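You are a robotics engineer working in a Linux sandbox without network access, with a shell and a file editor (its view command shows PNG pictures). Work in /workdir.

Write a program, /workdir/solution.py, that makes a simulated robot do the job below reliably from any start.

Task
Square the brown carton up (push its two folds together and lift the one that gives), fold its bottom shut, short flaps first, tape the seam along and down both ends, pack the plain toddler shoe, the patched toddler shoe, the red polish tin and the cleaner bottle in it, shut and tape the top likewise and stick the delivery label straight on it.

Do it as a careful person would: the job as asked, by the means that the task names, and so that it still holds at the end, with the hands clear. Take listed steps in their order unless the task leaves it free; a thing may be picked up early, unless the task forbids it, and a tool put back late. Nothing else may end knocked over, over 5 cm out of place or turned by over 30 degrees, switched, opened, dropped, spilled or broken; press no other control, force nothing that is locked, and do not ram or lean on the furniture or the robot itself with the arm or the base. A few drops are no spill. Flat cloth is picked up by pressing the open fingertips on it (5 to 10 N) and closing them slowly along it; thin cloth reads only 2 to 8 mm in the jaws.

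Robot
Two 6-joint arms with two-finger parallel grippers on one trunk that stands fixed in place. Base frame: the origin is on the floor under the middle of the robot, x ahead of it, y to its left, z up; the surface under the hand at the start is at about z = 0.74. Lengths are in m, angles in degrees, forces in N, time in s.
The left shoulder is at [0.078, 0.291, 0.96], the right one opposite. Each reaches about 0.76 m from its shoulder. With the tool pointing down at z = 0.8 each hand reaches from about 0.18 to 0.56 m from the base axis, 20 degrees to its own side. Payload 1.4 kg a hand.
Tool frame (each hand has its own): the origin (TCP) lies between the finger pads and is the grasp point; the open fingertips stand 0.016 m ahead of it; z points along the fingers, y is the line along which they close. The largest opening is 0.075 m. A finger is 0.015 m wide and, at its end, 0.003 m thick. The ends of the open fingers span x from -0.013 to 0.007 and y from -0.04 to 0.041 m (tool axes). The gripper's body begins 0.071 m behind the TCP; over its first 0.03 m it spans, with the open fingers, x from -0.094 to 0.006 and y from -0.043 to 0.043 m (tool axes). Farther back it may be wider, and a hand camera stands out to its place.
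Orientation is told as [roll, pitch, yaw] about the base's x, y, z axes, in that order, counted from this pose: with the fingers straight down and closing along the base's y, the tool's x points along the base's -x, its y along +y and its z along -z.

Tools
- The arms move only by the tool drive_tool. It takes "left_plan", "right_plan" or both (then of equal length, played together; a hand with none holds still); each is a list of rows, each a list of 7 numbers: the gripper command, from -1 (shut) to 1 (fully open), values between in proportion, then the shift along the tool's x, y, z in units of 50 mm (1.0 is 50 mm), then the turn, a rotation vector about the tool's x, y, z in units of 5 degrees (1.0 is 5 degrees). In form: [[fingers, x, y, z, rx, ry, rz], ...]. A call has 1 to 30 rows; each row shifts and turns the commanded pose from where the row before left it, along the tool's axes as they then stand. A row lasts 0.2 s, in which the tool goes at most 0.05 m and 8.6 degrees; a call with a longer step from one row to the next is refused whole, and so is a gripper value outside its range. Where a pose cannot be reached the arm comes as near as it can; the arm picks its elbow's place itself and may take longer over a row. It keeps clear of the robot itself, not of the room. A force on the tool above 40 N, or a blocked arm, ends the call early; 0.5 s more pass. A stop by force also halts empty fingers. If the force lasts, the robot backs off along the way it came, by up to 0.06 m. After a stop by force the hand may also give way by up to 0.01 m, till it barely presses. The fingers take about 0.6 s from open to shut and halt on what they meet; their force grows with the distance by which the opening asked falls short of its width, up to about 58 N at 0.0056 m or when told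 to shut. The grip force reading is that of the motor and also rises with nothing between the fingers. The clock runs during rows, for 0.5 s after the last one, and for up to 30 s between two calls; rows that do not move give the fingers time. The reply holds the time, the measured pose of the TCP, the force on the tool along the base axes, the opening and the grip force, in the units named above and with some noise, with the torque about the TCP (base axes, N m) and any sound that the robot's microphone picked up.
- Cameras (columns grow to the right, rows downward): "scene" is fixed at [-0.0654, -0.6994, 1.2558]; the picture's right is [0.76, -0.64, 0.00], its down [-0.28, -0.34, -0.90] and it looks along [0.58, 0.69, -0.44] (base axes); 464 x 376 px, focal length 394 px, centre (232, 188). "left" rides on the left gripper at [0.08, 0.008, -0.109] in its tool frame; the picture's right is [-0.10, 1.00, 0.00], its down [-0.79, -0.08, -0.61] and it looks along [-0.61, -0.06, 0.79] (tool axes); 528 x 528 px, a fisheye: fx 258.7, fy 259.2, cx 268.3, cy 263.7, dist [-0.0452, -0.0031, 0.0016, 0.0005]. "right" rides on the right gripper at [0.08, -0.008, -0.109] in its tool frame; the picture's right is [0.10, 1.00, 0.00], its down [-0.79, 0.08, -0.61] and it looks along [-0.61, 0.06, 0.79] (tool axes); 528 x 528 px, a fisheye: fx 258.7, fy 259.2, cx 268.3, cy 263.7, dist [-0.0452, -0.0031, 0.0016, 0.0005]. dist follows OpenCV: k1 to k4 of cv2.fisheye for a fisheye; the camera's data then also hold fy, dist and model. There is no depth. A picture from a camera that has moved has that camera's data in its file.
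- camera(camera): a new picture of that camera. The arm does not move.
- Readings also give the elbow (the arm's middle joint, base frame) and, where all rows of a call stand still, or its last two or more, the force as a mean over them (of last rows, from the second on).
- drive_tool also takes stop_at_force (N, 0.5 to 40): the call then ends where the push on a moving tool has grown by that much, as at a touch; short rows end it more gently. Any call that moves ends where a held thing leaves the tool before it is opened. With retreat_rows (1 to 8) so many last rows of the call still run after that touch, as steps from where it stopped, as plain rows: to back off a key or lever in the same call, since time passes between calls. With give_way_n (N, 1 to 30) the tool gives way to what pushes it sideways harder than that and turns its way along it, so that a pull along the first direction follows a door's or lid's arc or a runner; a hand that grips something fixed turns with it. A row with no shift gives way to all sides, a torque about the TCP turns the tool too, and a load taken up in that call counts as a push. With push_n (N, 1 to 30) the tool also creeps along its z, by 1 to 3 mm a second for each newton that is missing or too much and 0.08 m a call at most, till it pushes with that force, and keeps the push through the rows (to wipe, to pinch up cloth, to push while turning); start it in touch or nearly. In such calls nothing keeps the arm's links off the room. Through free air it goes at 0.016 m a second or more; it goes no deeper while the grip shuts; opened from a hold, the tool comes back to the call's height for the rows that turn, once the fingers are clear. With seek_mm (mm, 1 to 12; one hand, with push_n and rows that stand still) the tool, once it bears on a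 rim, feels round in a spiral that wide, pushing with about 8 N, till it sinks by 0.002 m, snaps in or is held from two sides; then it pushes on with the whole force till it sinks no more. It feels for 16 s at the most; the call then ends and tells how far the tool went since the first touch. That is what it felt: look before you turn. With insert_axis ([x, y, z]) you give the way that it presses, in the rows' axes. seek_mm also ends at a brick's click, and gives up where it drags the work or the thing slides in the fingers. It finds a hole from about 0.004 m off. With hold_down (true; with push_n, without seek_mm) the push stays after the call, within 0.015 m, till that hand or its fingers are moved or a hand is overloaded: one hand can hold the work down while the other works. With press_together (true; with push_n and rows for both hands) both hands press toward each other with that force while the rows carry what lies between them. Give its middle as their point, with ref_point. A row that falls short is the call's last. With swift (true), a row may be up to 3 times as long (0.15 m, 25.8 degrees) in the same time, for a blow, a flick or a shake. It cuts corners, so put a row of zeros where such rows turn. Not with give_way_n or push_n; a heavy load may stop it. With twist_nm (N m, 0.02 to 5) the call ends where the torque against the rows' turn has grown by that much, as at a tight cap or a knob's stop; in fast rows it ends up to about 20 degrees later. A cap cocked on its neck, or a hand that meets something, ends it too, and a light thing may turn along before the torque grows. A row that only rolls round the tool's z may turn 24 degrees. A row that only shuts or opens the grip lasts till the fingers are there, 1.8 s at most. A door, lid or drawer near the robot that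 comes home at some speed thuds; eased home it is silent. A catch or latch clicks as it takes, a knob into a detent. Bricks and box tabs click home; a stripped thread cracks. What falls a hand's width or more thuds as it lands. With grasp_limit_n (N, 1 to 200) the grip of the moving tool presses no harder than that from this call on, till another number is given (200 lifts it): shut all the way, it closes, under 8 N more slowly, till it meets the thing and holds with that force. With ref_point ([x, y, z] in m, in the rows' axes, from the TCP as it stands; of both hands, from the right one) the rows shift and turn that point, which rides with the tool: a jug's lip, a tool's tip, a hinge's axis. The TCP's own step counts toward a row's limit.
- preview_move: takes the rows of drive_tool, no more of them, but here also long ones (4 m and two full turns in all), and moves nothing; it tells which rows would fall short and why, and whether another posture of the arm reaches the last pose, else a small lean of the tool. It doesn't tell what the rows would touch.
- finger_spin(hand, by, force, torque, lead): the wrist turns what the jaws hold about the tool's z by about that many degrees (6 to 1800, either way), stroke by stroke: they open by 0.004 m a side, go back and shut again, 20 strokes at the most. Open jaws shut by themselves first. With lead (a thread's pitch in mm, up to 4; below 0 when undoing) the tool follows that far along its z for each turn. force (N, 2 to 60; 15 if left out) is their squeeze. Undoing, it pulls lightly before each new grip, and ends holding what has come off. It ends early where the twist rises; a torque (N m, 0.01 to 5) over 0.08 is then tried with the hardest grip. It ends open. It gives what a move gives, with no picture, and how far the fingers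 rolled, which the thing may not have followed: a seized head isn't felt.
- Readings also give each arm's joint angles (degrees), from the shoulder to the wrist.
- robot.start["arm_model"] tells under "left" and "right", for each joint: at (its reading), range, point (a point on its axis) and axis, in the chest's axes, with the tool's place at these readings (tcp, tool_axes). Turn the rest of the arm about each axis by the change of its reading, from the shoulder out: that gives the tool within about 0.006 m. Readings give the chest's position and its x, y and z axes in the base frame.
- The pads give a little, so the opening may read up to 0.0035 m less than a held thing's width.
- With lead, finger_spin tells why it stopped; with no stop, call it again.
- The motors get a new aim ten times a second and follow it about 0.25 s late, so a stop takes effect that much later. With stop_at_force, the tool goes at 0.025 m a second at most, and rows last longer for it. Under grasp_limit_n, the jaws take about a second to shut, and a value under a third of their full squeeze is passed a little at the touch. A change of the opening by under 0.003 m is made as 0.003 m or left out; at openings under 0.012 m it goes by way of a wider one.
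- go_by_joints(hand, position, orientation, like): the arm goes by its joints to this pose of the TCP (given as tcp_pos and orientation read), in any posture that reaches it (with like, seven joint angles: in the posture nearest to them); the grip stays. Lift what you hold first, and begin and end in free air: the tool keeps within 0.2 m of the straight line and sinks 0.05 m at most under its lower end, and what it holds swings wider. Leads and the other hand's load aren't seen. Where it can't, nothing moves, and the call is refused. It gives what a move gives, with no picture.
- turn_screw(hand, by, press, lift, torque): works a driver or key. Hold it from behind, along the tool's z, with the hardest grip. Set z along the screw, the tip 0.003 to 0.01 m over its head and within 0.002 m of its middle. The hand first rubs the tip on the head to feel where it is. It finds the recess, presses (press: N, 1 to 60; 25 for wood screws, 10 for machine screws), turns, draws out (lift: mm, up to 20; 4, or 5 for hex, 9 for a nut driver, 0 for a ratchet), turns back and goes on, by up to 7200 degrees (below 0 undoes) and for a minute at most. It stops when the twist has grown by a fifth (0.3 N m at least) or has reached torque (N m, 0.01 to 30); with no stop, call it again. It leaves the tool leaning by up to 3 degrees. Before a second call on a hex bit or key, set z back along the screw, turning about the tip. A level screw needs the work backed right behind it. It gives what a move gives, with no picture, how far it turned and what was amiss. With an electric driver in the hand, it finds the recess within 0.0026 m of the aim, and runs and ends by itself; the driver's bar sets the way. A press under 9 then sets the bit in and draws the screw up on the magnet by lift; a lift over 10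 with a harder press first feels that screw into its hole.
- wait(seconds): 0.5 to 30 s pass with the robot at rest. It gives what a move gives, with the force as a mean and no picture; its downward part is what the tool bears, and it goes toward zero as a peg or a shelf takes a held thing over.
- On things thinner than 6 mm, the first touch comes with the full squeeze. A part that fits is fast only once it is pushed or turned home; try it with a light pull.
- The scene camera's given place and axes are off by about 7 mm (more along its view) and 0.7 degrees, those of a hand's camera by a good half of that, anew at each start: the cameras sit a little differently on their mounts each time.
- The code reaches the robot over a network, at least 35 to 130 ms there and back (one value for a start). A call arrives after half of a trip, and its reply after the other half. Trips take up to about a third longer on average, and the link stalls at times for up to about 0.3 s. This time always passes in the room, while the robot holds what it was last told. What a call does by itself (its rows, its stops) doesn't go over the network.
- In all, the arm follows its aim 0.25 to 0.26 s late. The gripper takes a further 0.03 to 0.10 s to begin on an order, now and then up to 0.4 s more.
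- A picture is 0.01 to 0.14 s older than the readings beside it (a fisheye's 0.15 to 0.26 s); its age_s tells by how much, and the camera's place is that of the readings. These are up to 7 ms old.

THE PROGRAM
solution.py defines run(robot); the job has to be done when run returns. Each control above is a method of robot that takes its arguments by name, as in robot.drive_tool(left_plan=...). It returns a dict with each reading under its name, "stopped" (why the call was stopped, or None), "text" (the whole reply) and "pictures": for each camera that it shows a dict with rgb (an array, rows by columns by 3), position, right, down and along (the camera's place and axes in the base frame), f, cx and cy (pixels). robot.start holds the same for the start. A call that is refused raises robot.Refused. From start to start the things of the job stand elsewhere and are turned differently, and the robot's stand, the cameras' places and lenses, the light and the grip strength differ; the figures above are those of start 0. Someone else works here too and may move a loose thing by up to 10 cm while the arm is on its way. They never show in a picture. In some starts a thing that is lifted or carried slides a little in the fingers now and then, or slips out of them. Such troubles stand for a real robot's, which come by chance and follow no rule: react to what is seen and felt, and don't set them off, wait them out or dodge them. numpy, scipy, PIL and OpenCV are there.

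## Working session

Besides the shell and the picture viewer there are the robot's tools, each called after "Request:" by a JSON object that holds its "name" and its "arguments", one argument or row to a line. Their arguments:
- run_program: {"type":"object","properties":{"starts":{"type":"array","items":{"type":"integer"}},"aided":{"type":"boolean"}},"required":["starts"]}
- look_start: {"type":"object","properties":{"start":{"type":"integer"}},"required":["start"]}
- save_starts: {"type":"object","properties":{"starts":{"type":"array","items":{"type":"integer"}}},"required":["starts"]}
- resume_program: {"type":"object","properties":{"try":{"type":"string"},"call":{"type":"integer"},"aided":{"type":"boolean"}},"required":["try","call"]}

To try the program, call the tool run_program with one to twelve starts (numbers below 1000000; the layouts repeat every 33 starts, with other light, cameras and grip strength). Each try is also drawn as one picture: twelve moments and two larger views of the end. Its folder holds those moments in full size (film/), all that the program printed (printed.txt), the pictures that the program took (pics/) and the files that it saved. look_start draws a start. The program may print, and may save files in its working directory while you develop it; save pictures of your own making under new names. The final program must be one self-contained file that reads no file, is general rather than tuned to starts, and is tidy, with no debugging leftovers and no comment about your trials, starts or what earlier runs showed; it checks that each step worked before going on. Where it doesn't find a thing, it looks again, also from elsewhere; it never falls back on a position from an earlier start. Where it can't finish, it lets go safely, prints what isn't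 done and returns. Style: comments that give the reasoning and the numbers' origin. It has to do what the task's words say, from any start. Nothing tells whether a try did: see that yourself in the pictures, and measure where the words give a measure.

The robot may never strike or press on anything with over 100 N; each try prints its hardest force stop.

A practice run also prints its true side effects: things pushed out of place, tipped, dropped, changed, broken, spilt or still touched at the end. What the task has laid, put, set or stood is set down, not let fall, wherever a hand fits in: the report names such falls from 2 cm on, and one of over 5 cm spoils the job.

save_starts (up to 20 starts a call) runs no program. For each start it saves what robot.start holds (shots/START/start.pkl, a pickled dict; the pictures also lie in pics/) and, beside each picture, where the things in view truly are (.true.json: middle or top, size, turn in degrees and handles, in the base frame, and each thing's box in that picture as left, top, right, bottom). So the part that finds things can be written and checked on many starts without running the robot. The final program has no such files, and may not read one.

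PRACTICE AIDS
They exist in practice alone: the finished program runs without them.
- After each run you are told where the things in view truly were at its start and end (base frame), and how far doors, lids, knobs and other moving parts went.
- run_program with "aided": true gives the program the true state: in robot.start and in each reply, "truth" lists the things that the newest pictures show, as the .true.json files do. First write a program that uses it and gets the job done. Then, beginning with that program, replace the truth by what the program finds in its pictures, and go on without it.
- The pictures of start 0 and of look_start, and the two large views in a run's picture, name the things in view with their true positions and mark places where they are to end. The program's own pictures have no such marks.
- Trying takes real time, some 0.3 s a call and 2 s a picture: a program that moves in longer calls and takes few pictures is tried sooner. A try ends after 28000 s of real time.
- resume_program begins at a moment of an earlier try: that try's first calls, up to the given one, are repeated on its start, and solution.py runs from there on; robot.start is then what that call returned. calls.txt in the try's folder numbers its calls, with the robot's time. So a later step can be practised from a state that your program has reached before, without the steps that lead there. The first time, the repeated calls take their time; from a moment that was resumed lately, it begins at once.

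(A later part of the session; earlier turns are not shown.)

```bash
cd /workdir; cat src/expbase.py; cat src/stages.py
```

```text
def pointing(hand_yaw, lean_dir, lean, ahead=0):
    """fingers down at yaw, then the hand's body leans toward lean_dir by lean degrees"""
    return rot(np.cross(UP, lean_dir), lean) @ rot_z(hand_yaw) @ rot([0, 1, 0], -ahead) @ FINGERS_DOWN
def tip(p, R): return Pose(np.array(p) - 0.016 * R[:, 2] + 0.004 * R[:, 0], R)
def start0(robot):
    spy = Spy(robot); rig = Rig(spy); spy.rig = rig
    rig.offset = {"left": vec(0.2, 0.2, 0.2, 1.0, -0.33, -0.35), "right": vec(0.07, 0.1, 0.3, 1.9, 1.38, -1.2)}
    rig.goal = {h: rig.pose(h) for h in HANDS}
    if RESUME:
        spy.n = RESUME[0]; rig.__dict__.update(unflat(pickle.loads(RESUME[1]))); spy.truth = {**rig.__dict__.pop('_truth', {}), **spy.truth}
    return spy, rig
def run(robot):
    spy, rig = start0(robot); rig.over = 0
    try: exp(spy, rig)
    except Trouble as t: log("TROUBLE", t)
    if rig.over: log("OVER", round(rig.over, 1))
def cs(a): return math.cos(math.radians(a)), math.sin(math.radians(a))
def carton_frame(spy):
    c = spy.truth["inside"]; e = vec(*cs(c["yaw"]), 0); f = np.cross(UP, e)
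    mid = vec(c["top"][0], c["top"][1], 0.74) + 0.049*f
    return mid, e, f
ROLLER = vec(0.235, -0.035, 0)
def gun_pose(c, s, along, z, beta):
    u = -(s * cs(beta)[0] + UP * cs(beta)[1]); v = -(s * cs(beta)[1] - UP * cs(beta)[0])
    R = np.column_stack([u, v, np.cross(u, v)])
    return Pose(vec(c[0], c[1], 0) + s * along + UP * z - R @ ROLLER, R)
def gun_grip(flip, u0, gamma=0, w=0.0):
    z = vec(cs(gamma)[1], 0, -cs(gamma)[0]); x = vec(cs(gamma)[0], 0, cs(gamma)[1]) * (1 if flip else -1)
    return Pose((u0, 0, w), tool_axes(z, x))
L,W=.24,.17
def corners(c,yaw,th):
    e=vec(*cs(yaw),0); g=vec(*cs(yaw+th),0); c=vec(c[0],c[1],0)
    A=c-L/2*e-W/2*g
    return A,A+L*e,A+L*e+W*g,A+W*g,e,g
def pinch(p,along,tilt,flip=-1):
    z=-UP*cs(tilt)[0]+along*cs(tilt)[1]
    return Pose(p,tool_axes(z,along*flip))
def standing(spy):
    c=spy.truth["brown carton"]; th=spy.now.get("left wall",spy.now.get("right wall"))["now"]
    return vec(*c["centre"][:2],0)+W/2*vec(*cs(c["yaw"]+th),0), c["yaw"], th
def touch(rig, h, way, dist, N=8):
    rig.move(speed=0.008, stop_at_force=N, **{h: rig.goal[h].shifted(way*dist)})
    log("touch", h, rig.pose(h).at(FINGERTIP))
def poke(p, inward, lean, ahead=0):
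    """closed fingertips: lowest corner on p, body leaning away from inward"""
    z = -UP*cs(lean)[0] + inward*cs(lean)[1]
    R = tool_axes(z, -np.cross(UP, inward)*np.sign(np.cross(UP, inward)[0])) @ rot([0,1,0], -ahead)
    return Pose(p - R@FINGERTIP + UP*0.003*abs(cs(lean)[1]), R)
def wall_grip(hand, tau, toe, cam):
    """tool axes in the box frame (x forward, y left, z up): tau off the wall normal, toe below the horizontal"""
    n = vec(0,-SIDE[hand],0); t = vec(cs(toe)[0],0,-cs(toe)[1])
    return tool_axes(n*cs(tau)[0]+t*cs(tau)[1], n*cam)
GRIPS = {"left": (35, 28, -1), "right": (45, 10, 1)}
def on_wall(hand, box, at, gap=0.0, N=0.0, grips=GRIPS):
    tau, toe, cam = grips[hand]; R = wall_grip(hand, tau, toe, cam)
    corner = vec(0.001 if cam > 0 else -0.008, 0, 0.016)
    return (box @ Pose(vec(at[0], (0.124+gap)*SIDE[hand], at[1]) - R@corner, R)).pressing(-N*SIDE[hand]*box.r[:,1])
def quarter(spy, rig, box, at, c1, yaw1, half, N=6):
    """box: level frame at the walls' middle; half: (forward, down) extents"""
    rig.fingers(left=0.06, right=0.06)
    rig.swing(**{h: on_wall(h, box, at, 0.04).shifted(0.10*UP) for h in HANDS})
    rig.move(speed=0.1, **{h: on_wall(h, box, at, 0.025) for h in HANDS}); rig.settle(*HANDS, times=1)
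    rig.move(speed=0.03, rest=2, **{h: [on_wall(h, box, at), on_wall(h, box, at, 0, N)] for h in HANDS})
    spy.camera(camera="scene")
    yaw0 = heading(box.r[:,0]); path = []
    for s, lift in [(0, 0.015)]+[(s, 0.015) for s in np.linspace(0, 1, 10)[1:]]+[(1, 0.0)]:
        a = 90*s; p = box.p + (vec(*c1, 0)-box.p)*s
        p[2] = 0.74 + half[0]*cs(a)[1] + half[1]*cs(a)[0] + lift
        path.append(Pose(p, rot_z(yaw0+(yaw1-yaw0)*s) @ rot([0,1,0], a)))
    for part in (path[:6], path[6:11], path[11:]):
        rig.move(speed=0.06, spin=25, rest=2, **{h: [on_wall(h, b, at, 0, N) for b in part] for h in HANDS})
        spy.camera(camera="scene")
    rig.move(speed=0.04, **{h: [on_wall(h, path[-1], at), on_wall(h, path[-1], at, 0.04)] for h in HANDS})
    spy.camera(camera="scene")
def flap_pinch(box, skew, cam, side=0.0, bend=0.0, depth=0.014):
    """box: x = tube axis away from the pinched end, z toward the pinched flap"""
    z = vec(cs(skew)[0], cs(skew)[1], 0); R = tool_axes(z, vec(0,cam,0))
    hinge = Pose((-0.0555, side, 0.087), rot([0,1,0], bend))
    return box @ hinge @ Pose((-0.085+depth, 0, 0), R)
def stand_up(spy, rig, box, c1, yaw1, foot=0.1405):
    h = "right"; G = lambda b, bend, depth=0.014: flap_pinch(b, -8, -1, 0, bend, depth)
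    P0 = flap_pinch(box, -8, -1, 0, 0); P0 = Pose(P0.p, G(box, 15).r)
    rig.fingers(right=0.05)
    rig.travel(h, Pose(P0.at([0,0,-0.045]), P0.r)); rig.settle(h, times=1)
    rig.move(speed=0.06, right=P0); rig.fingers(right=0)
    rig.load[h] = (1.3, FINGERTIP)
    yaw0 = heading(box.r[:,0]); edge = vec(foot, 0, -0.089)
    p0 = box.at(edge); p1 = vec(*c1, 0.74) - rot_z(yaw1)@vec(0.089,0,0)
    def at(a, s, lift):
        R = rot_z(yaw0+(yaw1-yaw0)*s) @ rot([0,1,0], a)
        return Pose(p0+(p1-p0)*s+lift*UP-R@edge, R)
    steps = [(8,0,0,15),(25,0.2,0,15),(42,0.55,0.005,10),(56,0.9,0.015,3),(56,1,0.015,0),(58,1,0,0),(70,1,0,-4),(80,1,0,-9),(90,1,0,-15)]
    for a, s, lift, bend in steps:
        P = G(at(a, s, lift), bend)
        if a >= 70: P = Pose(G(at(a, s, lift), 0).p, P.r)
        if a == 80: rig.fingers(right=0.012); rig.load[h] = (0, FINGERTIP)
        rig.move(speed=0.08, spin=25, right=P, rest=1)
    rig.fingers(right=0.04); rig.move(speed=0.08, right=Pose(P.at([0,0,-0.05]), P.r))
def on_flap(hinge, n, R, ang, r, gap=0.0, corner=vec(-0.008,0,0.016)):
    """tip corner on a flap's outer face; n: inward normal of its wall"""
    d = UP*cs(ang)[0]+n*cs(ang)[1]; out = UP*cs(ang)[1]-n*cs(ang)[0]
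    return Pose(hinge+r*d+(0.004+gap)*out-R@corner, R)
def flap_axes(n, lean, ahead, cam=-1):
    g = np.cross(UP, n); g *= np.sign(g[0])
    t = -UP*cs(ahead)[0]+g*cs(ahead)[1]
    return tool_axes(t*cs(lean)[0]+n*cs(lean)[1], n*cam)
def lean_axes(e, g, le, lg, roll):
    """fingers down, pointing le toward e and lg toward g; ramp (-x) faces g turned by roll"""
    z = unit(-UP + e*math.tan(math.radians(le)) + g*math.tan(math.radians(lg)))
    return tool_axes(z, -(rot_z(roll)@g))
def box_now(spy):
    c = spy.truth["brown carton"]; s = -vec(*cs(c["yaw"]), 0)
    a, b = spy.truth["left wall"]["centre"], spy.truth["right wall"]["centre"]
    return vec(*c["centre"][:2], 0) + 0.0865*np.cross(s, UP), s
def gaps(rig):
    log("   gap", round(gap_between(*[hand_balls(h, rig.goal[h], 0.06) for h in HANDS]), 3))
def tape(spy, rig, top, d, held=False):
    c, s = box_now(spy); r = 0.0125; f = np.cross(UP, s)
    R = tool_axes(-UP*cs(40)[0]-s*cs(40)[1], s)
    P = lambda al, dz, N=0: Pose(c+al*s+(top+dz)*UP-R@vec(0.001,0,0.016), R).pressing(-N*UP)
    g = gun_grip(1, 0.035, w=0.0); rig.point["right"] = g.local(ROLLER)
    def T(al, z, beta, push=(0,0)): return (gun_pose(c, s, al, top+z, beta) @ g).shifted(-d).pressing(push[0]*s-push[1]*UP)
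    def go(*a, **k):
        rig.move(speed=0.025, spin=15, right=T(*a), **k); x = (rig.pose("right") @ g.inverse()).at(ROLLER)+d-c
        log("   ", np.round(a[:3],3), np.round(a[3:],1), "roller", np.round(1000*vec(x@s, x@f, x[2]-top)))
    rig.move(right=[T(-0.17, 0.0, 102), T(-0.16,-0.055,102)])
    go(-0.124-r,-0.055,102); go(-0.124-r,-0.055,102,(4.5,0)); go(-0.124-r,-0.015,102,(4.5,-2)); go(-0.124-r,-0.002,102,(4,-1))
    go(-0.133,0.007,100,(4,2)); go(-0.122,r,97,(2,5)); go(-0.10,r,92,(2,7))
    R2 = tool_axes(unit(-UP-0.9*s+0.67*f), rot_z(-20)@s)
    P2 = lambda dz, N=0: Pose(c+0.04*s-0.063*f+(top+dz)*UP-R2@vec(0.001,0,0.016), R2).pressing(-N*UP)
    rig.move(speed=0.06, left=[P(0.01, 0.0, 8), P(0.01, 0.005, 0), P(0.02, 0.025, 0)]); rig.fingers(left=0)
    rig.move(speed=0.06, left=[P2(0.025), P2(0.0), P2(0, 13)])
    for al, beta in ((-0.05,78),(0.03,62),(0.10,48)): go(al,r,beta,(2,7)); gaps(rig)
    spy.camera(camera="scene")
    go(0.124, r, 42, (1, 6)); go(0.138, 0.004, 39, (0, 5)); go(0.140, -0.008, 37, (0, 3)); go(0.1365, -0.010, 37, (-5, 2))
    go(0.1365, -0.03, 37, (-5, 2)); go(0.1365, -0.055, 37, (-5, 2)); gaps(rig); spy.camera(camera="scene")
    for be in (44, 50, 56): go(0.1365, -0.055, be, (-5, 0))
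    go(0.1365, -0.055, 50); go(0.17, -0.05, 50); gaps(rig)
    rig.move(speed=0.06, left=[P2(0.0), P2(0.03), P2(0.03).shifted(0.12*s-0.10*f)])
    rig.move(right=[T(0.18,0.04,55), T(0.0,0.05,70), T(-0.15,0.05,90)])
    RB = tool_axes(-s*cs(40)[0]-UP*cs(40)[1], s); rig.swing(left=Pose(c+0.22*s+(top+0.0)*UP, RB)); rig.fingers(left=0.075)
    spy.camera(camera="scene"); spy.camera(camera="left")


def level(c, hd):
    return Pose((c[0], c[1], TABLE_Z), rot_z(hd))


def tipped(p, r, corner=FINGERTIP):
    return Pose(p - r @ corner, r)


def margin(hand, poses):
    return min(joint_margin(hand, p.p, p.r) for p in poses)


def carton_block(rig, box, height):
    rig.blocks["carton"] = (box @ Pose((0, 0, height / 2)), vec(0.124, 0.089, height / 2))


def parked(h):
    return tool_pose(h, vec(-10, -10, 75, 70, 90, 0))


RAMP_END, EDGE_END = vec(-0.008, 0, 0.016), vec(0.001, 0, 0.016)


def fold_short(spy, rig, box, hinge_z, deep=150):
    s, g = box.r[:, 0], -box.r[:, 1]
    n = {h: -SIDE[h] * s for h in HANDS}
    hinge = {h: box.at((0.12 * SIDE[h], -0.008, hinge_z)) for h in HANDS}

    def at(h, a, skew, push=0.0):
        lean = np.interp(a, [0, 15, 30, 60, 90, 120, 135, 150, 165], [12, 14, 18, 27, 30, 27, 23, 17, 8])
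        r = flap_axes(n[h], lean, np.interp(a, [0, 30, 60, 90, 150], [40, 40, 33, 24, 18])) @ rot_z(skew)
        corner = RAMP_END + (EDGE_END - RAMP_END) * np.interp(a, [100, 125], [0, 1])
        pose = on_flap(hinge[h], n[h], r, a, np.interp(a, [90, 120], [0.064, 0.058]), np.interp(a, [0, 15, 30], [0.010, 0.006, 0]), corner)
        return pose.pressing(push * (n[h] * cs(a)[0] - UP * cs(a)[1]))

    def angle(h):
        d = rig.pose(h).at(EDGE_END) - hinge[h]
        return math.degrees(math.atan2(d @ n[h], d[2])) + 4
    skew = {h: max((0, 10, 20, 30, -10), key=lambda k: min(12, margin(h, [at(h, a, k) for a in (0, 60, 90, 150)]))) for h in HANDS}
    log("skew", skew)
    rig.fingers(left=0, right=0)
    carton_block(rig, box, hinge_z + 0.09)
    for h in HANDS: rig.travel(h, at(h, 0, skew[h]).shifted(-0.03 * n[h] + 0.01 * UP))
    rig.settle(*HANDS, times=1)
    for part in (((0, 0), (15, 0), (30, 1)), ((45, 2), (60, 3), (75, 3), (90, 3)), ((105, 3), (120, 3), (135, 3)), ((deep - 5, 3),)):
        rig.move(speed=0.03, rest=2, **{h: [at(h, a, skew[h], push) for a, push in part] for h in HANDS})
        log("   angles", [round(angle(h)) for h in HANDS])
    aim = {h: deep - 5 for h in HANDS}
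    for _ in range(3):
        short = deep - np.mean([angle(h) for h in HANDS])
        if short < 1.5: break
        aim = {h: aim[h] + min(short, 6) for h in HANDS}
        rig.move(speed=0.03, rest=2, **{h: at(h, aim[h], skew[h], 3) for h in HANDS})
        log("   angles", [round(angle(h)) for h in HANDS])
    spy.wait(seconds=15)
    rig.move(speed=0.06, **{h: [at(h, a, skew[h]) for a in (135, 120, 105, 90, 70)] + [at(h, 45, skew[h]).shifted(0.065 * UP - 0.05 * n[h])] for h in HANDS})


def shift_carton(spy, rig, box, to, height):
    def grip(b, ahead):
        return b @ Pose((0, 0.086, height - 0.022), tool_axes(vec(-cs(ahead)[1], 0, -cs(ahead)[0]), vec(1, 0, 0)))
    ahead = max((0, 10, 20, 30, -10), key=lambda k: min(12, margin("right", [grip(b, k).shifted(z * UP) for b in (box, to) for z in (0, 0.05)])))
    log("shift", ahead, margin("right", [grip(b, ahead).shifted(z * UP) for b in (box, to) for z in (0, 0.05)]))
    carton_block(rig, box, height); rig.fingers(right=0.05)
    rig.travel("right", grip(box, ahead).shifted(0.05 * UP)); rig.move(speed=0.08, right=grip(box, ahead)); rig.settle("right", times=1); rig.fingers(right=0)
    rig.move(speed=0.05, spin=20, right=[grip(box, ahead).shifted(0.005 * UP), grip(to, ahead).shifted(0.005 * UP)]); rig.settle("right", times=1)
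    rig.move(speed=0.05, right=grip(to, ahead)); rig.fingers(right=0.04); rig.move(speed=0.08, right=grip(to, ahead).shifted(0.05 * UP))
    carton_block(rig, to, height)


def hold_axes(box, lean=48):
    return box.r @ tool_axes(vec(-cs(lean)[1], 0, -cs(lean)[0]), vec(1, 0, 0))


def hold_pose(box, top, up=0.0, push=0.0):
    return tipped(box.at((0.015, 0, top + up)), hold_axes(box), EDGE_END).pressing(-push * UP)


def fold_long(spy, rig, box, hinge_z):
    s, f, top = box.r[:, 0], box.r[:, 1], hinge_z + 0.002
    slanted = box.r @ rot(vec(1, 0, 0), 12) @ hold_axes(Pose((0, 0, 0)), 56)

    def at(h, a, out=0.0, push=0.0):
        n = f * SIDE[h]
        r, corner = (slanted, EDGE_END) if h == "left" else (box.r @ leaning(-90, 46), RAMP_END)
        hinge = box.at((np.interp(a, [60, 90], [0, 0.015 if h == "left" else -0.03]), -0.085 * SIDE[h], hinge_z))
        pose = on_flap(hinge, n, r, a, 0.064, np.interp(a, [0, 30, 90], [0.004, 0.001, -0.002]) + out, corner)
        return pose.pressing(push * (n * cs(a)[0] - UP * cs(a)[1]))

    def angles():
        tips = [box.local(rig.pose(h).at(c)) for h, c in zip(HANDS, (EDGE_END, RAMP_END))]
        return [round(math.degrees(math.atan2(0.085 - abs(t[1]), t[2] - hinge_z)) + 2) for t in tips]
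    log("long margins", {h: [round(margin(h, [at(h, a)])) for a in (0, 45, 90)] for h in HANDS}, [round(gap_between(*[hand_balls(h, at(h, a), 0.07 * (h == "right")) for h in HANDS]), 3) for a in (0,45,60,75,90)])
    carton_block(rig, box, hinge_z + 0.086); rig.fingers(left=0, right=0.07)
    for h in HANDS: rig.travel(h, at(h, 0, 0.03))
    rig.move(speed=0.08, **{h: at(h, 0, 0.012) for h in HANDS}); rig.settle(*HANDS, times=1)
    for part in (((0, 0), (4, 2), (15, 5)), ((30, 6),), ((45, 6),), ((60, 6),), ((75, 6), (90, 7))):
        rig.move(speed=0.03, rest=2, **{h: [at(h, a, 0, push) for a, push in part] for h in HANDS}); log("   angles", angles())
    log("   tips", [np.round(1000 * (box.local(rig.pose(h).at(c)) - top * UP)) for h, c in zip(HANDS, (EDGE_END, RAMP_END))])
    rig.grip["right"] = -1.0
    rig.move(speed=0.04, right=at("right", 90, 0, 7).shifted(-0.03 * s))
    rig.move(speed=0.04, left=hold_pose(box, top, 0.003, 4).shifted(-0.031 * f))
    for share in (0.33, 0.66, 1.0):
        rig.grip["left"] = 0.062 * share / 0.0375 - 1
        rig.move(speed=0.06, left=hold_pose(box, top, 0.003, 4).shifted(-0.031 * (1 - share) * f))
    rig.move(speed=0.04, left=hold_pose(box, top, 0, 16), rest=2)
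    rig.move(speed=0.06, right=at("right", 90, 0.03).shifted(-0.04 * s))
    carton_block(rig, box, top)


GUN_BALLS = np.vstack([line_of_balls((-0.055, 0, 0), (0.07, 0, 0), 0.017), line_of_balls((0.07, 0, 0), (0.222, -0.03, 0), 0.027, 0.02),
                       [(0.12 + 0.035 * cs(a)[0], 0.025 + 0.035 * cs(a)[1], w, 0.02) for a in range(0, 360, 40) for w in (-0.01, 0.01)]])


def take_gun(spy, rig):
    G = Pose((0.38, -0.574, 0.769), rot_z(10)); g = gun_grip(0, 0.0, w=0.002)
    rig.fingers(right=0.06)
    rig.travel("right", (G @ g).shifted(0.08 * UP)); rig.move(speed=0.08, right=G @ g); rig.fingers(right=0)
    G2 = Pose((0.385, -0.61, 0.769), rot_z(35))
    rig.move(speed=0.08, right=[(G @ g).shifted(0.025 * UP), (G2 @ g).shifted(0.025 * UP), (G2 @ g).shifted(0.001 * UP)])
    rig.fingers(right=0.06); rig.move(right=(G2 @ g).shifted(0.1 * UP))
    spy.camera(camera="right")
    t = spy.truth.get("red tape gun"); G2 = Pose(t["handles"][0], rot_z(t["yaw"])) if t and abs(t["yaw"]-35)<12 else G2
    retake_gun(spy, rig, G2)
    return G2


def retake_gun(spy, rig, G2):
    g = gun_grip(1, 0.035, w=0.0); rig.fingers(right=0.06)
    rig.travel("right", (G2 @ g).shifted(0.1 * UP)); rig.move(speed=0.08, right=(G2 @ g).shifted(0.03*UP)); rig.settle("right", times=1)
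    rig.move(speed=0.08, right=G2 @ g); rig.fingers(right=0)
    rig.load["right"] = (4.5, g.local([0.11, 0.015, 0])); rig.point["right"] = g.local(ROLLER); rig.held["right"] = placed(g.inverse(), GUN_BALLS)
    spy.camera(camera="right")
    rig.move(speed=0.1, right=(G2 @ g).shifted(0.13 * UP))


def lay_gun(spy, rig, G2):
    g = gun_grip(1, 0.035, w=0.0)
    rig.travel("right", (G2 @ g).shifted(0.13 * UP), speed=0.15); rig.move(speed=0.08, right=(G2 @ g).shifted(0.02 * UP))
    rig.load["right"] = (0, FINGERTIP); rig.point["right"] = FINGERTIP; rig.held["right"] = np.zeros((0, 4))
    rig.move(speed=0.03, right=G2 @ g, rest=2); rig.fingers(right=0.06); rig.move(right=(G2 @ g).shifted(0.1 * UP))


def tape_seam(spy, rig, box, top):
    s, f, r, wall = box.r[:, 0], box.r[:, 1], 0.0125, 0.124
    g = gun_grip(1, 0.035, w=0.0)

    def at(along, up, beta, push=(0, 0)):
        return (gun_pose(box.p, s, along, TABLE_Z + top + up, beta) @ g).pressing(push[0] * s - push[1] * UP)

    def go(*steps, speed=0.025):
        rig.move(speed=speed, spin=15, rest=1, right=[at(*step) for step in steps])
        x = box.local((rig.pose("right") @ g.inverse()).at(ROLLER)) - top * UP
        log("   ", np.round(steps[-1][:3], 3), "roller", np.round(1000 * x))
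        return x[0], x[2]
    rig.travel("right", at(-wall - r - 0.035, -0.06, 102), speed=0.15); rig.settle("right", times=1); spy.camera(camera="right")
    go((-wall - r, -0.06, 102), (-wall - r, -0.06, 102, (7, 0)))
    near, up = go((-wall - r, -0.02, 102, (7, -2)))
    for rise in np.arange(-0.015, 0.035, 0.005):
        along, up = go((-wall - r, rise, 102, (5, -2)))
        if along > near + 0.007: break
    along, lid = go((near + 0.018, up + 0.002, 98, (2, 1)), (near + 0.028, up - 0.002, 95, (2, 5)), (near + 0.036, up - 0.002, 92, (2, 7)))
    r2 = box.r @ tool_axes(vec(-1.25, 0.78, -1), rot_z(8) @ vec(1, 0, 0))
    side = lambda dz, push=0: tipped(box.at((0.055, -0.063, top + dz)), r2, EDGE_END).pressing(-push * UP)
    log("side margin", margin("left", [side(0), side(0.025)]))
    rig.move(speed=0.06, left=[hold_pose(box, top, 0, 6), hold_pose(box, top, 0.025)]); rig.fingers(left=0)
    rig.move(speed=0.06, left=[side(0.025), side(0.0), side(0, 14)])
    far = near + 2 * (wall + r)
    along, lid = go((-0.05, lid, 78, (2, 7)), (0.03, lid, 62, (2, 7)), (far - 0.045, lid, 50, (2, 7))); gaps(rig)
    for out in np.arange(-0.035, 0.02, 0.005):
        along, up = go((far + out, lid, 45, (1, 6)))
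        if up < lid - 0.004: break
    far = along - 0.002
    go((far + 0.002, lid - 0.012, 38, (0, 3)), (far, lid - 0.018, 36, (-3, 2)), (far, lid - 0.02, 35, (-8, 2)))
    go((far, lid - 0.04, 35, (-8, 2))); go((far, lid - 0.07, 35, (-8, 2))); gaps(rig)
    for be in (42, 48, 54): go((far, lid - 0.07, be, (-6, 0)))
    go((far, lid - 0.07, 50), (far + 0.037, lid - 0.065, 50)); gaps(rig)
    rig.move(speed=0.06, left=[side(0.0), side(0.03)])
    rig.travel("left", parked("left"))


def true_box(spy):
    if "Fake" in type(spy.robot).__name__: return level(*spy.expect)
    spy.camera(camera="scene")
    c, yaw, th = standing(spy)
    hd = wrap(yaw + 180)
    if "back wall" in spy.now and "brown carton" in spy.now: c = (vec(*spy.now["back wall"]["centre"]) + vec(*spy.now["brown carton"]["centre"])) / 2
    log("box", np.round(c[:2], 3), hd, th)
    return level(c, hd)


def tip_over(spy, rig, box, lying, squeeze=8):
    """lying: level frame under the edge that it rolls on"""
    def pad(h, b, gap):
        n = -SIDE[h] * b.r[:, 0]
        lean, ahead = (0.85, 0.25) if h == "left" else (0.75, 1.0)
        r = rot_z(-0.35 * (heading(b.r[:, 0]) - 90)) @ tool_axes(n * lean - UP - b.r[:, 1] * ahead, b.r[:, 1])
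        corner = max((vec(x, -0.0375 * np.sign(r[:, 1] @ n), 0.016) for x in (-0.008, 0.001)), key=lambda c: r @ c @ n)
        return tipped(b.p - n * (0.124 + gap), r, corner)
    far, high = 0.089 + 0.066, 0.199 - 0.022

    def at(a, lift):
        place = lying @ Pose((0, far * cs(max(a, 50))[0] - high * cs(max(a, 50))[1], 0))
        return (box @ Pose((0, 0.066, 0))).toward(place, min(a / 45, 1)).shifted((high * cs(a)[0] + far * cs(a)[1] + lift) * UP)
    way = [at(a, np.interp(a, [0, 20, 45, 55, 90], [0, 0.004, 0.008, 0, 0])) for a in (0, 10, 20, 30, 40, 45, 50, 55, 62, 70, 80, 90)]
    log("grip", [[round(margin(h, [pad(h, b, 0)])) for b in way] for h in HANDS])

    def go(*steps, speed=0.05):
        rig.move(speed=speed, spin=25, rest=2, **{h: [pad(h, b, gap).pressing(-push * SIDE[h] * b.r[:, 0]) for b, gap, push in steps] for h in HANDS})
    carton_block(rig, box, 0.199)
    rig.fingers(left=0.075, right=0.075)
    for h in HANDS: rig.travel(h, pad(h, way[0], 0.025).shifted(0.015 * UP))
    rig.move(speed=0.05, **{h: pad(h, way[0], 0.015) for h in HANDS}); rig.settle(*HANDS, times=1)
    go((way[0], 0, 0), (way[0], 0, squeeze), speed=0.03)
    for part in (way[1:4], way[4:7], way[7:10], way[10:]):
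        go(*[(b, 0, squeeze) for b in part]); spy.camera(camera="scene")
    go((way[-1], 0, 0), (way[-1].shifted(0.015 * UP), 0.03, 0), speed=0.04)
    rig.blocks["carton"] = (lying @ Pose((0, -0.0995, 0.089)), vec(0.124, 0.0995, 0.089))


CAMERA = {h: Pose((0.08, 0.008 * SIDE[h], -0.109), np.column_stack([unit((-0.1 * SIDE[h], 1, 0)), unit((-0.79, -0.08 * SIDE[h], -0.61)), unit((-0.61, -0.06 * SIDE[h], 0.79))])) for h in HANDS}


def view_pose(h, target, dist, down=70, swing=0.0, up_in_picture=12):
    """hand pose whose camera sees the target from dist away, along a ray `down` degrees below the horizontal"""
    out = rot_z(swing) @ unit((target - arm_base(h)) * vec(1, 1, 0))
    ray = out * cs(down)[0] - UP * cs(down)[1]
    pitch = down - up_in_picture + 37.6
    r = tool_axes(out * cs(pitch)[0] - UP * cs(pitch)[1], -out * cs(pitch)[1] - UP * cs(pitch)[0])
    return Pose(target - dist * ray - r @ CAMERA[h].p, r)


def leaning(direction, lean):
    """fingers down, then pointing `lean` degrees toward the direction that the ramp faces"""
    return rot_z(direction) @ rot(vec(0, 1, 0), -lean) @ FINGERS_DOWN


GOODS = {"plain toddler shoe": (vec(0.072, 0.028, 0.021), 0.026), "patched toddler shoe": (vec(0.072, 0.028, 0.021), 0.026),
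         "red polish tin": (vec(0.029, 0.029, 0.012), 0.02), "cleaner bottle": (vec(0.019, 0.019, 0.0445), 0.045)}


def true_good(spy, name):
    t = spy.truth[name]
    return Pose((*t["centre"][:2], TABLE_Z), rot_z(t["yaw"] + 90))


def good_block(rig, name, pose):
    half = GOODS[name][0]
    rig.blocks[name] = (pose.shifted(half[2] * UP), half)


def room(rig, hand, pose, opening, skip=()):
    if joint_margin(hand, pose.p, pose.r) < 0: return -1
    balls = hand_balls(hand, pose, opening)
    return min(gap_to_block(balls, *b) for n, b in rig.blocks.items() if n not in skip)


def good_balls(name):
    half = GOODS[name][0]
    r = min(half[1], half[2])
    return np.vstack([line_of_balls((r - half[0], y, z), (half[0] - r, y, z), r) for y in (r - half[1], half[1] - r) for z in (r, 2 * half[2] - r)])


def fetch(spy, rig, name, to):
    h, at = "left", true_good(spy, name)
    half, height = GOODS[name]
    options = []
    for lean in range(0, 75, 10):
        for turn in ((0,) if "shoe" in name else range(-90, 91, 15)):
            src = at if "shoe" in name else Pose(at.p, rot_z(heading(at.p - arm_base(h)) + turn))
            grip = tipped(vec(0, 0, height), leaning(0, lean), vec(-0.009, 0, 0))
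            if "shoe" in name: grip = tipped(vec(-0.03, 0.017, 0.028), leaning(0, lean))
            dst = to if "shoe" in name else Pose(to.p, rot_z(heading(to.p - arm_base(h))))
            poses = [(p @ grip).shifted(z * UP) for p in (src, dst) for z in (0, 0.06)]
            m = margin(h, poses)
            if m > 0: options.append((min(m, 10) + 500 * min(0.02, *(room(rig, h, p, 0.075, (name, "table")) for p in poses)) - 0.02 * lean - 0.02 * abs(turn), lean, turn, src, dst, grip))
    score, lean, turn, src, dst, grip = max(options, key=lambda o: o[0])
    log("fetch", name, round(score, 1), lean, turn)
    opening = 0.03 if "shoe" in name else 0.075
    rig.fingers(left=opening)
    rig.travel(h, (src @ grip).shifted(0.06 * UP)); rig.settle(h, times=1)
    rig.move(speed=0.06, left=src @ grip); rig.fingers(left=0, grasp_limit_n=20, rows=6)
    del rig.blocks[name]; rig.held[h] = placed(grip.inverse(), good_balls(name))
    rig.move(speed=0.08, left=(src @ grip).shifted(0.06 * UP))
    rig.travel(h, (dst @ grip).shifted(0.05 * UP)); rig.settle(h, times=1)
    rig.move(speed=0.05, rest=1, left=dst @ grip); rig.fingers(left=opening); rig.held[h] = np.zeros((0, 4))
    rig.move(speed=0.08, left=(dst @ grip).shifted(0.07 * UP)); good_block(rig, name, dst)
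    rig.travel(h, parked(h))


def put_in(spy, rig, name, box, src, grip, way, opening):
    """way: poses of the hand in the box frame, from above the flaps down to the floor"""
    h = "right"
    rig.fingers(right=0.075 if "shoe" not in name else 0.03)
    out = -(src @ grip).r[:, 2] * 0.03 + 0.03 * UP
    rig.travel(h, (src @ grip).shifted(out)); rig.settle(h, times=1)
    rig.move(speed=0.05, right=src @ grip); rig.fingers(right=0, grasp_limit_n=20, rows=6)
    del rig.blocks[name]; rig.held[h] = placed(grip.inverse(), good_balls(name))
    rig.move(speed=0.08, right=(src @ grip).shifted(0.06 * UP)); spy.camera(camera=h); show(spy, name, rig.pose(h) @ grip.inverse())
    way = [box @ p for p in way]
    log("   margins", [round(margin(h, [p])) for p in way])
    rig.travel(h, way[0], speed=0.15); rig.settle(h, times=1); spy.camera(camera=h)
    rig.move(speed=0.06, right=way[1:-1])
    rig.move(speed=0.03, rest=1, right=way[-1]); spy.camera(camera=h); show(spy, name, box)
    rig.fingers(right=opening); rig.held[h] = np.zeros((0, 4))
    rig.move(speed=0.08, right=[way[-1].shifted(-0.025 * way[-1].r[:, 2]), *way[1::-1]]); spy.camera(camera=h); show(spy, name, box)


def show(spy, name, frame):
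    t = spy.truth[name]
    log("   ", name, np.round(1000 * frame.local(t["centre"])), round(wrap(t["yaw"] + 90 - heading(frame.r[:, 0]))), t.get("tilt"))
```

```bash
cd /workdir; cat off.py t_find.py src/dev.py go.py build.sh dry.py lg.sh show.py src/exp.py; echo ------; sed -n '/^def exp/,$p' runs/023_start0/solution.py; echo -----; sed -n '/^def exp/,$p' runs/026_start0/solution.py; echo ------;  sed -n '/^def exp/,$p' runs/067_start0/solution.py
```

```text
import pickle,glob,time,sys
for f in sorted(glob.glob('/workdir/fin/[a-g]_*.py')): exec(compile(open(f).read(),f,'exec'))
np.set_printoptions(precision=3,suppress=True,linewidth=200)
def log(*a): print(*a)
from mont import mont
def survey(s, run='068'):
    out,truth=pickle.load(open(f'runs/{run}_start{s}/survey.pkl','rb')); st=pickle.load(open(f'shots/{s}/start.pkl','rb'))
    return out,truth,st
def calibrated(s):
    out,truth,st=survey(s); S,arms=pickle.load(open(f'v/cal{s}.pkl','rb'))
    D=[st['pictures'][h] for h in HANDS]+[o[1] for i,o in enumerate(out[:18]) if i not in (8,17)]
    shots=[]
    for (h,q,p,r),d in zip(S,D):
        P=Picture(d); P.pose=Pose(p,r); shots.append((h,q,P))
    return shots,arms,None,truth
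def prepared(s):
    shots,off,m,T=calibrated(s)
    for h in HANDS:
        t=table_tint([p for hh,q,p in shots if hh==h])
        for hh,q,p in shots:
            if hh==h: sort_colours(p,t,hand_balls(h,off[h].pose(q),.075))
    return shots,off,m,T
def overlay(p,parts,centre,radius,size=260):
    v=View(p,centre,radius,lambda x:1); im=cv2.remap(p.rgb,v.at[...,0],v.at[...,1],cv2.INTER_CUBIC)[:,:,::-1].copy()
    k=size/im.shape[0]; im=cv2.resize(im,(size,size),interpolation=cv2.INTER_CUBIC)
    for (solids,_),col in zip(parts,[(0,255,255),(255,0,255),(255,255,0)]):
        for c in cv2.findContours(v.outline(solids),cv2.RETR_LIST,cv2.CHAIN_APPROX_NONE)[0]: cv2.polylines(im,[((c+.5)*k-.5).round().astype(np.int32)],True,col,1)
    return im
def truths(T):
    R={}
    for n in ('plain toddler shoe','patched toddler shoe','red polish tin','cleaner bottle','delivery label'): R[n]=vec(*T[n]['centre'][:2],T[n]['yaw']+90)
    t=T['red tape gun']; R['gun']=vec(*t['handles'][0][:2],t['yaw'])
    c=T['inside']; e=vec(*cs(c['yaw'])); f=vec(-e[1],e[0]); R['flat']=vec(*(np.array(c['top'][:2])+0.049*f+0.085*e),c['yaw'])
    return R
exec(open('off.py').read())
NM={'first shoe':['plain toddler shoe','patched toddler shoe'],'second shoe':['plain toddler shoe','patched toddler shoe'],'tin':['red polish tin'],'bottle':['cleaner bottle'],'label':['delivery label'],'gun':['gun'],'carton':['flat']}
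def compare(name,x):
    if x is None: return None
    d=min((x-R[n] for n in NM[name]),key=lambda d:np.linalg.norm(d[:2])); return '%d %d %.0f'%(*np.round(d[:2]*1000),wrap(d[2])*(name not in('tin','bottle')))
def log(*a): print(*[str(x).strip() for x in a if 'search' not in str(x)],end=' | ')
for s in (7,13,15,19,21,31):
    shots,off,m,T=prepared(s); R=truths(T); t=time.time(); P=[p for _,_,p in shots]
    sc=Scene(type('R',(),{'blocks':{}})())
    for n in THINGS: sc.search(n,P)
    print(); sc.map_table(P); print(round(time.time()-t,1))


# ---- development only ----
import pickle
np.set_printoptions(precision=4, suppress=True, linewidth=200)
LOG = open("log.txt", "w")
def log(*a):
    print(*a, file=LOG, flush=True)
JLOG = []; STATES = {}
def flat(x):
    if isinstance(x, Pose): return ("__pose", x.p, x.r, x.push)
    if isinstance(x, dict): return {k: flat(v) for k, v in x.items()}
    if isinstance(x, (list, tuple)): return type(x)(flat(v) for v in x)
    return x
def unflat(x):
    if isinstance(x, tuple) and len(x) == 4 and isinstance(x[0], str) and x[0] == "__pose": return Pose(*x[1:])
    if isinstance(x, dict): return {k: unflat(v) for k, v in x.items()}
    if isinstance(x, (list, tuple)): return type(x)(unflat(v) for v in x)
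    return x
class Spy:
    verbose = True
    def __init__(s, robot):
        s.robot, s.start, s.Refused, s.n, s.truth, s.rig = robot, robot.start, robot.Refused, 0, {}, None
        s.note(robot.start)
    def note(s, r):
        s.now = {t["name"].replace("brown carton ", ""): t for t in r.get("truth") or []}
        s.truth.update(s.now)
    def angles(s):
        out = ""
        for n, t in sorted(s.now.items()):
            if "now" in t and (abs(t["now"]) > 1 and n != "back wall"): out += " %s=%g" % ("".join(w[:2] if i == 0 else w[0] for i, w in enumerate(n.split())), t["now"])
        c = s.now.get("brown carton")
        if c: out += " C%s y%.0f t%.0f" % (c["centre"], c["yaw"], c["tilt"])
        return out
    def __getattr__(s, name):
        def call(**k):
            r = getattr(s.robot, name)(**k); s.n += 1; s.note(r)
            if name == "camera":
                log("#%d cam %s" % (s.n, k["camera"]), s.angles())
            else:
                if name == "wait": k = {"left_plan": 1, "right_plan": 1}
                t = "#%d t%.0f" % (s.n, r["clock"])
                for h in HANDS:
                    if h + "_plan" in k:
                        t += " %s%s F%s o%.0f" % (h[0].upper(), np.round(r[h + "_tcp_pos"], 3).tolist(), np.round(r[h + "_ft_force"]).astype(int).tolist(), r[h + "_opening"] * 1000)
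                        if s.rig: t += " e%s" % np.round((r[h + "_tcp_pos"] - s.rig.aim[h].p) * 1000).astype(int).tolist()
                if s.rig:
                    for h in HANDS:
                        a = s.rig.aim[h]
                        JLOG.append((s.n, h, joints_for(h, a.p, a.r), np.delete(r[h + "_joint angles"], 2), r.get(h + "_mean force", r[h + "_ft_force"]), r[h + "_ft_torque"]))
                    pickle.dump(JLOG, open("jlog.pkl", "wb"))
                    pass
                extra = [l for l in r["text"].split("\n") if not l.startswith(("clock", "left_", "right_", "chest", "left joints", "right joints", "truth"))]
                log(t, *[e[:110] for e in extra], s.angles() if s.verbose else "")
            if s.rig:
                STATES[s.n] = pickle.dumps(flat({**{k: v for k, v in s.rig.__dict__.items() if k not in ("robot", "reply")}, "_truth": s.truth}))
                pickle.dump(STATES, open("states.pkl", "wb"))
            return r
        return call
def save_state(name, **k):
    pickle.dump(k, open(name + ".pkl", "wb"))
# go.py [run call]: build the experiment (optionally resuming) and dry-run it
import sys,glob,pickle,subprocess
R=None
if len(sys.argv)>1:
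    run=glob.glob('runs/'+sys.argv[1]+'*')[0]; n=int(sys.argv[2]); S=pickle.load(open(run+'/states.pkl','rb'))
    R=(n,S[max(k for k in S if k<=n)])
open('src/resume.py','w').write('RESUME = %r\n'%(R,))
subprocess.run('./build.sh src/resume.py src/expbase.py src/stages.py src/exp.py; python3 dry.py || echo \"(\" > solution.py; grep OVER /tmp/dry/log.txt; if grep TROUBLE /tmp/dry/log.txt; then echo \"(\" > solution.py; fi',shell=True)
#!/bin/bash
cd /workdir; cat src/kin.py src/cam.py src/rig.py src/shape.py src/dev.py "$@" > solution.py; python3 -m py_compile solution.py
# dry-run against an ideal kinematic robot (checks reach and row limits only)
import pickle,sys,os,numpy as np,copy,glob
src=open('/workdir/solution.py').read()
start=pickle.load(open('/workdir/shots/0/start.pkl','rb'))
import json
start['truth']=sum([ (lambda j: j if isinstance(j,list) else j.get('things',[]))(json.load(open(f))) for f in glob.glob('/workdir/shots/0/**/*.true.json',recursive=True)],[])
os.makedirs('/tmp/dry',exist_ok=True); os.chdir('/tmp/dry')
ns={}; exec(compile(src,'/workdir/solution.py','exec'),ns); K=type('K',(),{k:staticmethod(v) if callable(v) and not isinstance(v,type) else v for k,v in ns.items() if not k.startswith('__')})
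class Fake:
    class Refused(Exception): pass
    def __init__(s): s.start=start; s.r=dict(start); s.r['text']=''; s.r['stopped']=None; s.P={h:K.Pose(start[h+'_tcp_pos'],K.from_rpy(start[h+'_orientation'])) for h in K.HANDS}; s.n=0
    def camera(s,**k): return s.r
    def wait(s,**k): return s.r
    def drive_tool(s,**k):
        s.r=dict(s.r); s.n+=1
        for h in K.HANDS:
            for row in k.get(h+'_plan',[]):
                row=np.array(row); assert np.linalg.norm(row[1:4])<=1 and np.linalg.norm(row[4:])<=8.6/5,row
                s.P[h]=s.P[h]@K.Pose(row[1:4]*0.05,K.Rotation.from_rotvec(np.radians(row[4:]*5)).as_matrix()); s.r[h+'_opening']=(row[0]+1)*0.0375
            s.r[h+'_tcp_pos']=s.P[h].p; s.r[h+'_orientation']=K.to_rpy(s.P[h].r); s.r[h+'_joint angles']=np.insert(K.joints_for(h,s.P[h].p,s.P[h].r),2,0)
        return s.r
if ns.get('RESUME'):
    st=ns['unflat'](pickle.loads(ns['RESUME'][1]))
    for h in K.HANDS: start[h+'_tcp_pos']=st['aim'][h].p; start[h+'_orientation']=K.to_rpy(st['aim'][h].r)
    start['truth']=list(st.get('_truth',{}).values())
f=Fake(); ns['run'](f); print('dry ok',f.n)
#!/bin/bash
# lg.sh [from] [to]: compact log of the last run
r=$(ls -d runs/* | tail -n 1); echo $r
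sed -E 's/ t[0-9]+ / /; s/ (ba|fr|le|ri)tf=-?[0-9]\.[0-9]//g; s/ riw=[0-9.]+//; s/, /,/g; s/\[0\./[./g; s/,0\./,./g; s/,-0\./,-./g; s/  +/ /g; s/ t90$//; s/heard: //' $r/log.txt | awk -v a=${1:-0} -v b=${2:-9999} '/^#/{n=substr($1,2)+0} n>=a&&n<=b' | grep -vE "${X:-^zzz}" | cut -c1-${W:-170}
import sys,glob,os
from mont import *
# show.py run [pattern|indices...] 
run=sorted(glob.glob('runs/*'+sys.argv[1]+'*'))[-1] if sys.argv[1]!='-' else max(glob.glob('runs/*'),key=os.path.getmtime)
fs=[f for f in sorted(glob.glob(run+'/pics/*.png')) if not os.path.basename(f).startswith('000')]
a=sys.argv[2:]
cols=int(a[0]) if a else 4; sc=float(a[1]) if len(a)>1 else 0.8
if len(a)>2:
    if a[2] in('scene','left','right'): fs=[f for f in fs if a[2] in f]; a=a[1:]
    if len(a)>2: fs=eval('fs['+a[2]+']') if ':' in a[2] else [fs[int(i)] for i in a[2].split(',')]
print(run,len(fs))
mont([cv2.imread(f) for f in fs],cols,'v/m1.png',sc,[os.path.basename(f)[:-4] for f in fs])
SURVEY = {"left": [(0.35, 0.25, 0.34, 85, 25, -40), (0.5, 0.15, 0.28, 85, 50, -40), (0.6, 0.05, 0.34, 40, 50, 0), (0.45, -0.1, 0.4, 40, 50, -40), (0.4, 0.1, 0.4, 40, -25, -40),
                   (0.35, 0.1, 0.28, 85, -50, 0), (0.55, -0.1, 0.34, 60, -50, 40), (0.55, 0.25, 0.34, 50, -50, 40)],
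          "right": [(0.6, -0.05, 0.34, 40, 50, 0), (0.4, -0.55, 0.34, 40, 50, 0), (0.6, -0.55, 0.4, 40, 25, -40), (0.5, -0.5, 0.28, 85, 50, -40), (0.35, -0.5, 0.4, 60, 25, 40),
                    (0.45, -0.15, 0.28, 72, -25, 0), (0.6, -0.35, 0.4, 40, -50, 40), (0.45, -0.4, 0.4, 40, -25, -40)]}
def view(h,t,dist,down,swing,roll):
    p=view_pose(h,vec(*t,0.74),dist,down,swing,14); c=p.at(CAMERA[h].p); R=rot(vec(*t,0.74)-c,roll)
    return Pose(c+R@(p.p-c),R@p.r)
def exp(spy, rig):
    fake = "Fake" in type(spy.robot).__name__
    spy.verbose = False
    rig.offset = {h: np.zeros(6) for h in HANDS}; rig.goal = {h: rig.pose(h) for h in HANDS}
    rig.blocks["things"] = (Pose((0.5, 0, 0.74)), vec(1, 1, 0.095)); rig.blocks["back"] = (Pose((0.9, 0, 0.74)), vec(0.22, 1, 0.4))
    out = []
    def shot(h):
        if fake: return
        spy.wait(seconds=0.5); r = spy.camera(camera=h)
        out.append((h, r["pictures"][h], {k: rig.reply[k] for k in rig.reply if k.startswith(HANDS)}, {k: r[k] for k in r if k.startswith(HANDS)}))
    for h in HANDS: rig.travel(h, parked(h))
    for h in HANDS:
        for v in SURVEY[h]:
            rig.travel(h, view(h, v[:2], *v[2:])); shot(h)
        rig.travel(h, parked(h)); shot(h)
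    shot("scene")
    pickle.dump((out, spy.truth), open("survey.pkl", "wb"))
------
def exp(spy, rig):
    mid, e, f = carton_frame(spy)
    A, B, C = mid-0.12*e, mid+0.12*e, mid+0.29*e
    rig.fingers(left=0, right=0)
    rig.swing(left=poke(A-0.012*e+0.06*UP, e, 35), right=poke(C+0.02*e+0.06*UP, -e, 0))
    rig.move(speed=0.06, left=poke(A-0.012*e+0.012*UP, e, 35), right=poke(C+0.02*e+0.012*UP, -e, 0)); rig.settle("left", "right")
    touch(rig, "left", -UP, 0.025); zl = rig.pose("left").at(FINGERTIP)[2]-0.0017-0.74
    touch(rig, "right", -UP, 0.025); zr = rig.pose("right").at(FINGERTIP)[2]-0.74
    rig.move(speed=0.02, left=[poke(A-0.012*e+(zl+0.002)*UP, e, 35), poke(A+0.0*e+(zl+0.002)*UP, e, 35), poke(A+0.0*e+(zl+0.0005)*UP, e, 35)], right=poke(C+0.02*e+(zr+0.004)*UP, -e, 0), rest=2)
    spy.camera(camera="scene")
    def R(th, N, extra=0):
        c = B + 0.17*(e*cs(th)[0]+UP*cs(th)[1]); d = unit(c-A); lean = math.degrees(math.asin(d[2]))
        z = -UP*cs(lean)[0] + e*cs(lean)[1]
        return poke(c + (0.008+extra)*d + z*min(0.012, 0.002+th*0.001) + zr*UP, -e, -lean).pressing(-N*d)
    for th, N in ((2, 0), (2, 5), (8, 5), (14, 5), (14, 8), (14, 11), (14, 14), (20, 14), (25, 10), (35, 7), (50, 6), (70, 5), (90, 5)):
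        rig.move(speed=0.04, right=R(th, N), rest=2); log("   ", th, N, spy.now.get("brown carton",{}).get("tilt"))
    spy.camera(camera="scene")
    spy.wait(seconds=30)
    spy.camera(camera="scene")
    for th, N in ((80, 3), (60, 2), (40, 1), (20, 0), (10, 0)):
        rig.move(speed=0.06, right=R(th, N), rest=2)
    spy.camera(camera="scene")
-----
def exp(spy, rig):
    mid = vec(0.470,-0.125,0.74); e = vec(*cs(-96),0)
    def R(th, N, extra=0):
        A, B = mid-0.12*e, mid+0.12*e
        c = B + 0.17*(e*cs(th)[0]+UP*cs(th)[1]); d = unit(c-A); lean = math.degrees(math.asin(d[2]))*0.7
        z = -UP*cs(lean)[0] + e*cs(lean)[1]
        return poke(c + (0.008+extra)*d + z*0.012, -e, -lean, 18).pressing(-N*d)
    by = vec(-0.04,-0.07,0); mid = mid+by
    rig.move(speed=0.05, left=[rig.goal["left"].shifted(0.002*UP), rig.goal["left"].shifted(by+0.002*UP)], right=[rig.goal["right"], R(82, 3)], rest=2)
    rig.move(speed=0.04, right=R(95, 2), rest=2)
    spy.camera(camera="scene")
    rig.move(speed=0.08, left=[rig.goal["left"].shifted(-0.03*e+0.03*UP), rig.goal["left"].shifted(-0.12*e+0.16*UP)])
    for th in (105, 120, 135, 150):
        rig.move(speed=0.04, right=R(th, 1.5), rest=2)
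    spy.camera(camera="scene")
    rig.move(speed=0.05, right=[R(th, 0) for th in (140, 125, 110, 95)]+[R(90,0,0.01)], rest=2)
    rig.move(speed=0.03, right=R(90,0,0.04), rest=2)
    spy.camera(camera="scene")
------
def exp(spy, rig):
    fake = "Fake" in type(spy.robot).__name__
    def look(h):
        if not fake: spy.camera(camera=h)
    def lab():
        t = spy.truth["delivery label"]; log("    label", np.round(1000 * box.local(t["centre"])), round(wrap(t["yaw"] + 90 - heading(s))), t.get("tilt"))
    spy.verbose = False
    box = level((0.442, -0.179), 130); top = 0.116; s, f = box.r[:, 0], box.r[:, 1]; carton_block(rig, box, top)
    for sw, tg in ((-50, -0.124), (50, 0.124)):
        h = "right" if tg < 0 else "left"
        rig.travel(h, view_pose(h, box.at((tg, 0, 0.08)), 0.24, 45, 55 if tg < 0 else 0)); look(h); rig.travel(h, parked(h))
    L = Pose((0.565, 0.185, 0.815), rot_z(0))
    def flat_axes(pitch): return tool_axes(vec(cs(pitch)[0], 0, -cs(pitch)[1]), vec(0, 1, 0))
    G = L @ tipped(vec(-0.057 + 0.018, 0, 0), flat_axes(22))
    rig.blocks["goods"] = (Pose((0.45,0.0,0.76)), vec(0.12,0.08,0.025)); rig.blocks["feeder"] = (Pose((0.58,0.185,0.777)), vec(0.07,0.055,0.04))
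    rig.fingers(left=0.024, right=0); rig.travel("left", G.shifted(vec(-0.04,0,0))); rig.settle("left")
    rig.move(speed=0.04, left=G); rig.settle("left", times=1); rig.fingers(left=0, rows=6)
    rig.move(speed=0.04, left=[G.shifted(vec(-0.02,0,0.005)), G.shifted(vec(-0.05,0,0.015)), G.shifted(vec(-0.10,0,0.05))]); look("left")
    F = 0.043
    def hold(al, up, pitch): return box @ Pose((al, F, top + up), rot_z(180)) @ tipped(vec(0, 0, 0), flat_axes(pitch))
    def press(al, up, push=0, side=0): return (box @ tipped(vec(al, F + side, top + up), leaning(-48, 36), EDGE_END)).pressing(-push * UP)
    log([round(margin("left", [hold(0.039, u, p)])) for u, p in ((0.1, 15), (0.05, 12), (0.02, 15), (0.012, 22))], [round(margin("right", [press(a, 0.0)])) for a in (-0.06, 0.06)],
        gap_between(hand_balls("left", hold(0.039, 0.015, 20), 0), hand_balls("right", press(0.0, 0), 0)))
    rig.travel("right", view_pose("right", box.at((0, F, top + 0.03)), 0.2, 45, -15))
    rig.travel("left", hold(0.036, 0.10, 15)); rig.settle("left", times=1); look("right"); look("left"); lab()
    for al, up, pitch in ((0.032, 0.06, 14), (0.034, 0.04, 14), (0.038, 0.025, 16), (0.039, 0.015, 22)):
        rig.move(speed=0.03, rest=2, left=hold(al, up, pitch)); look("right"); lab()
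    rig.travel("right", press(-0.045, 0.03)); rig.move(speed=0.04, right=[press(-0.045, 0), press(-0.045, 0, 6), press(-0.02, 0, 6)]); look("right"); lab()
    rig.fingers(left=0.016); look("left"); lab()
    rig.move(speed=0.04, left=[hold(0.07, 0.015, 22), hold(0.13, 0.04, 22)]); look("left"); lab()
    rig.move(speed=0.04, right=[press(0.055, 0, 6), press(0.055, 0.02)]); look("left"); lab()
    for side in (-0.026, 0.026):
        rig.move(speed=0.05, right=[press(-0.05, 0.02, 0, side), press(-0.05, 0, 0, side), press(-0.05, 0, 6, side), press(0.052, 0, 6, side), press(0.052, 0.02, 0, side)])
    rig.travel("left", parked("left")); rig.travel("right", view_pose("right", box.at((0, 0, top)), 0.22, 70)); look("right"); lab(); rig.travel("right", parked("right"))
```

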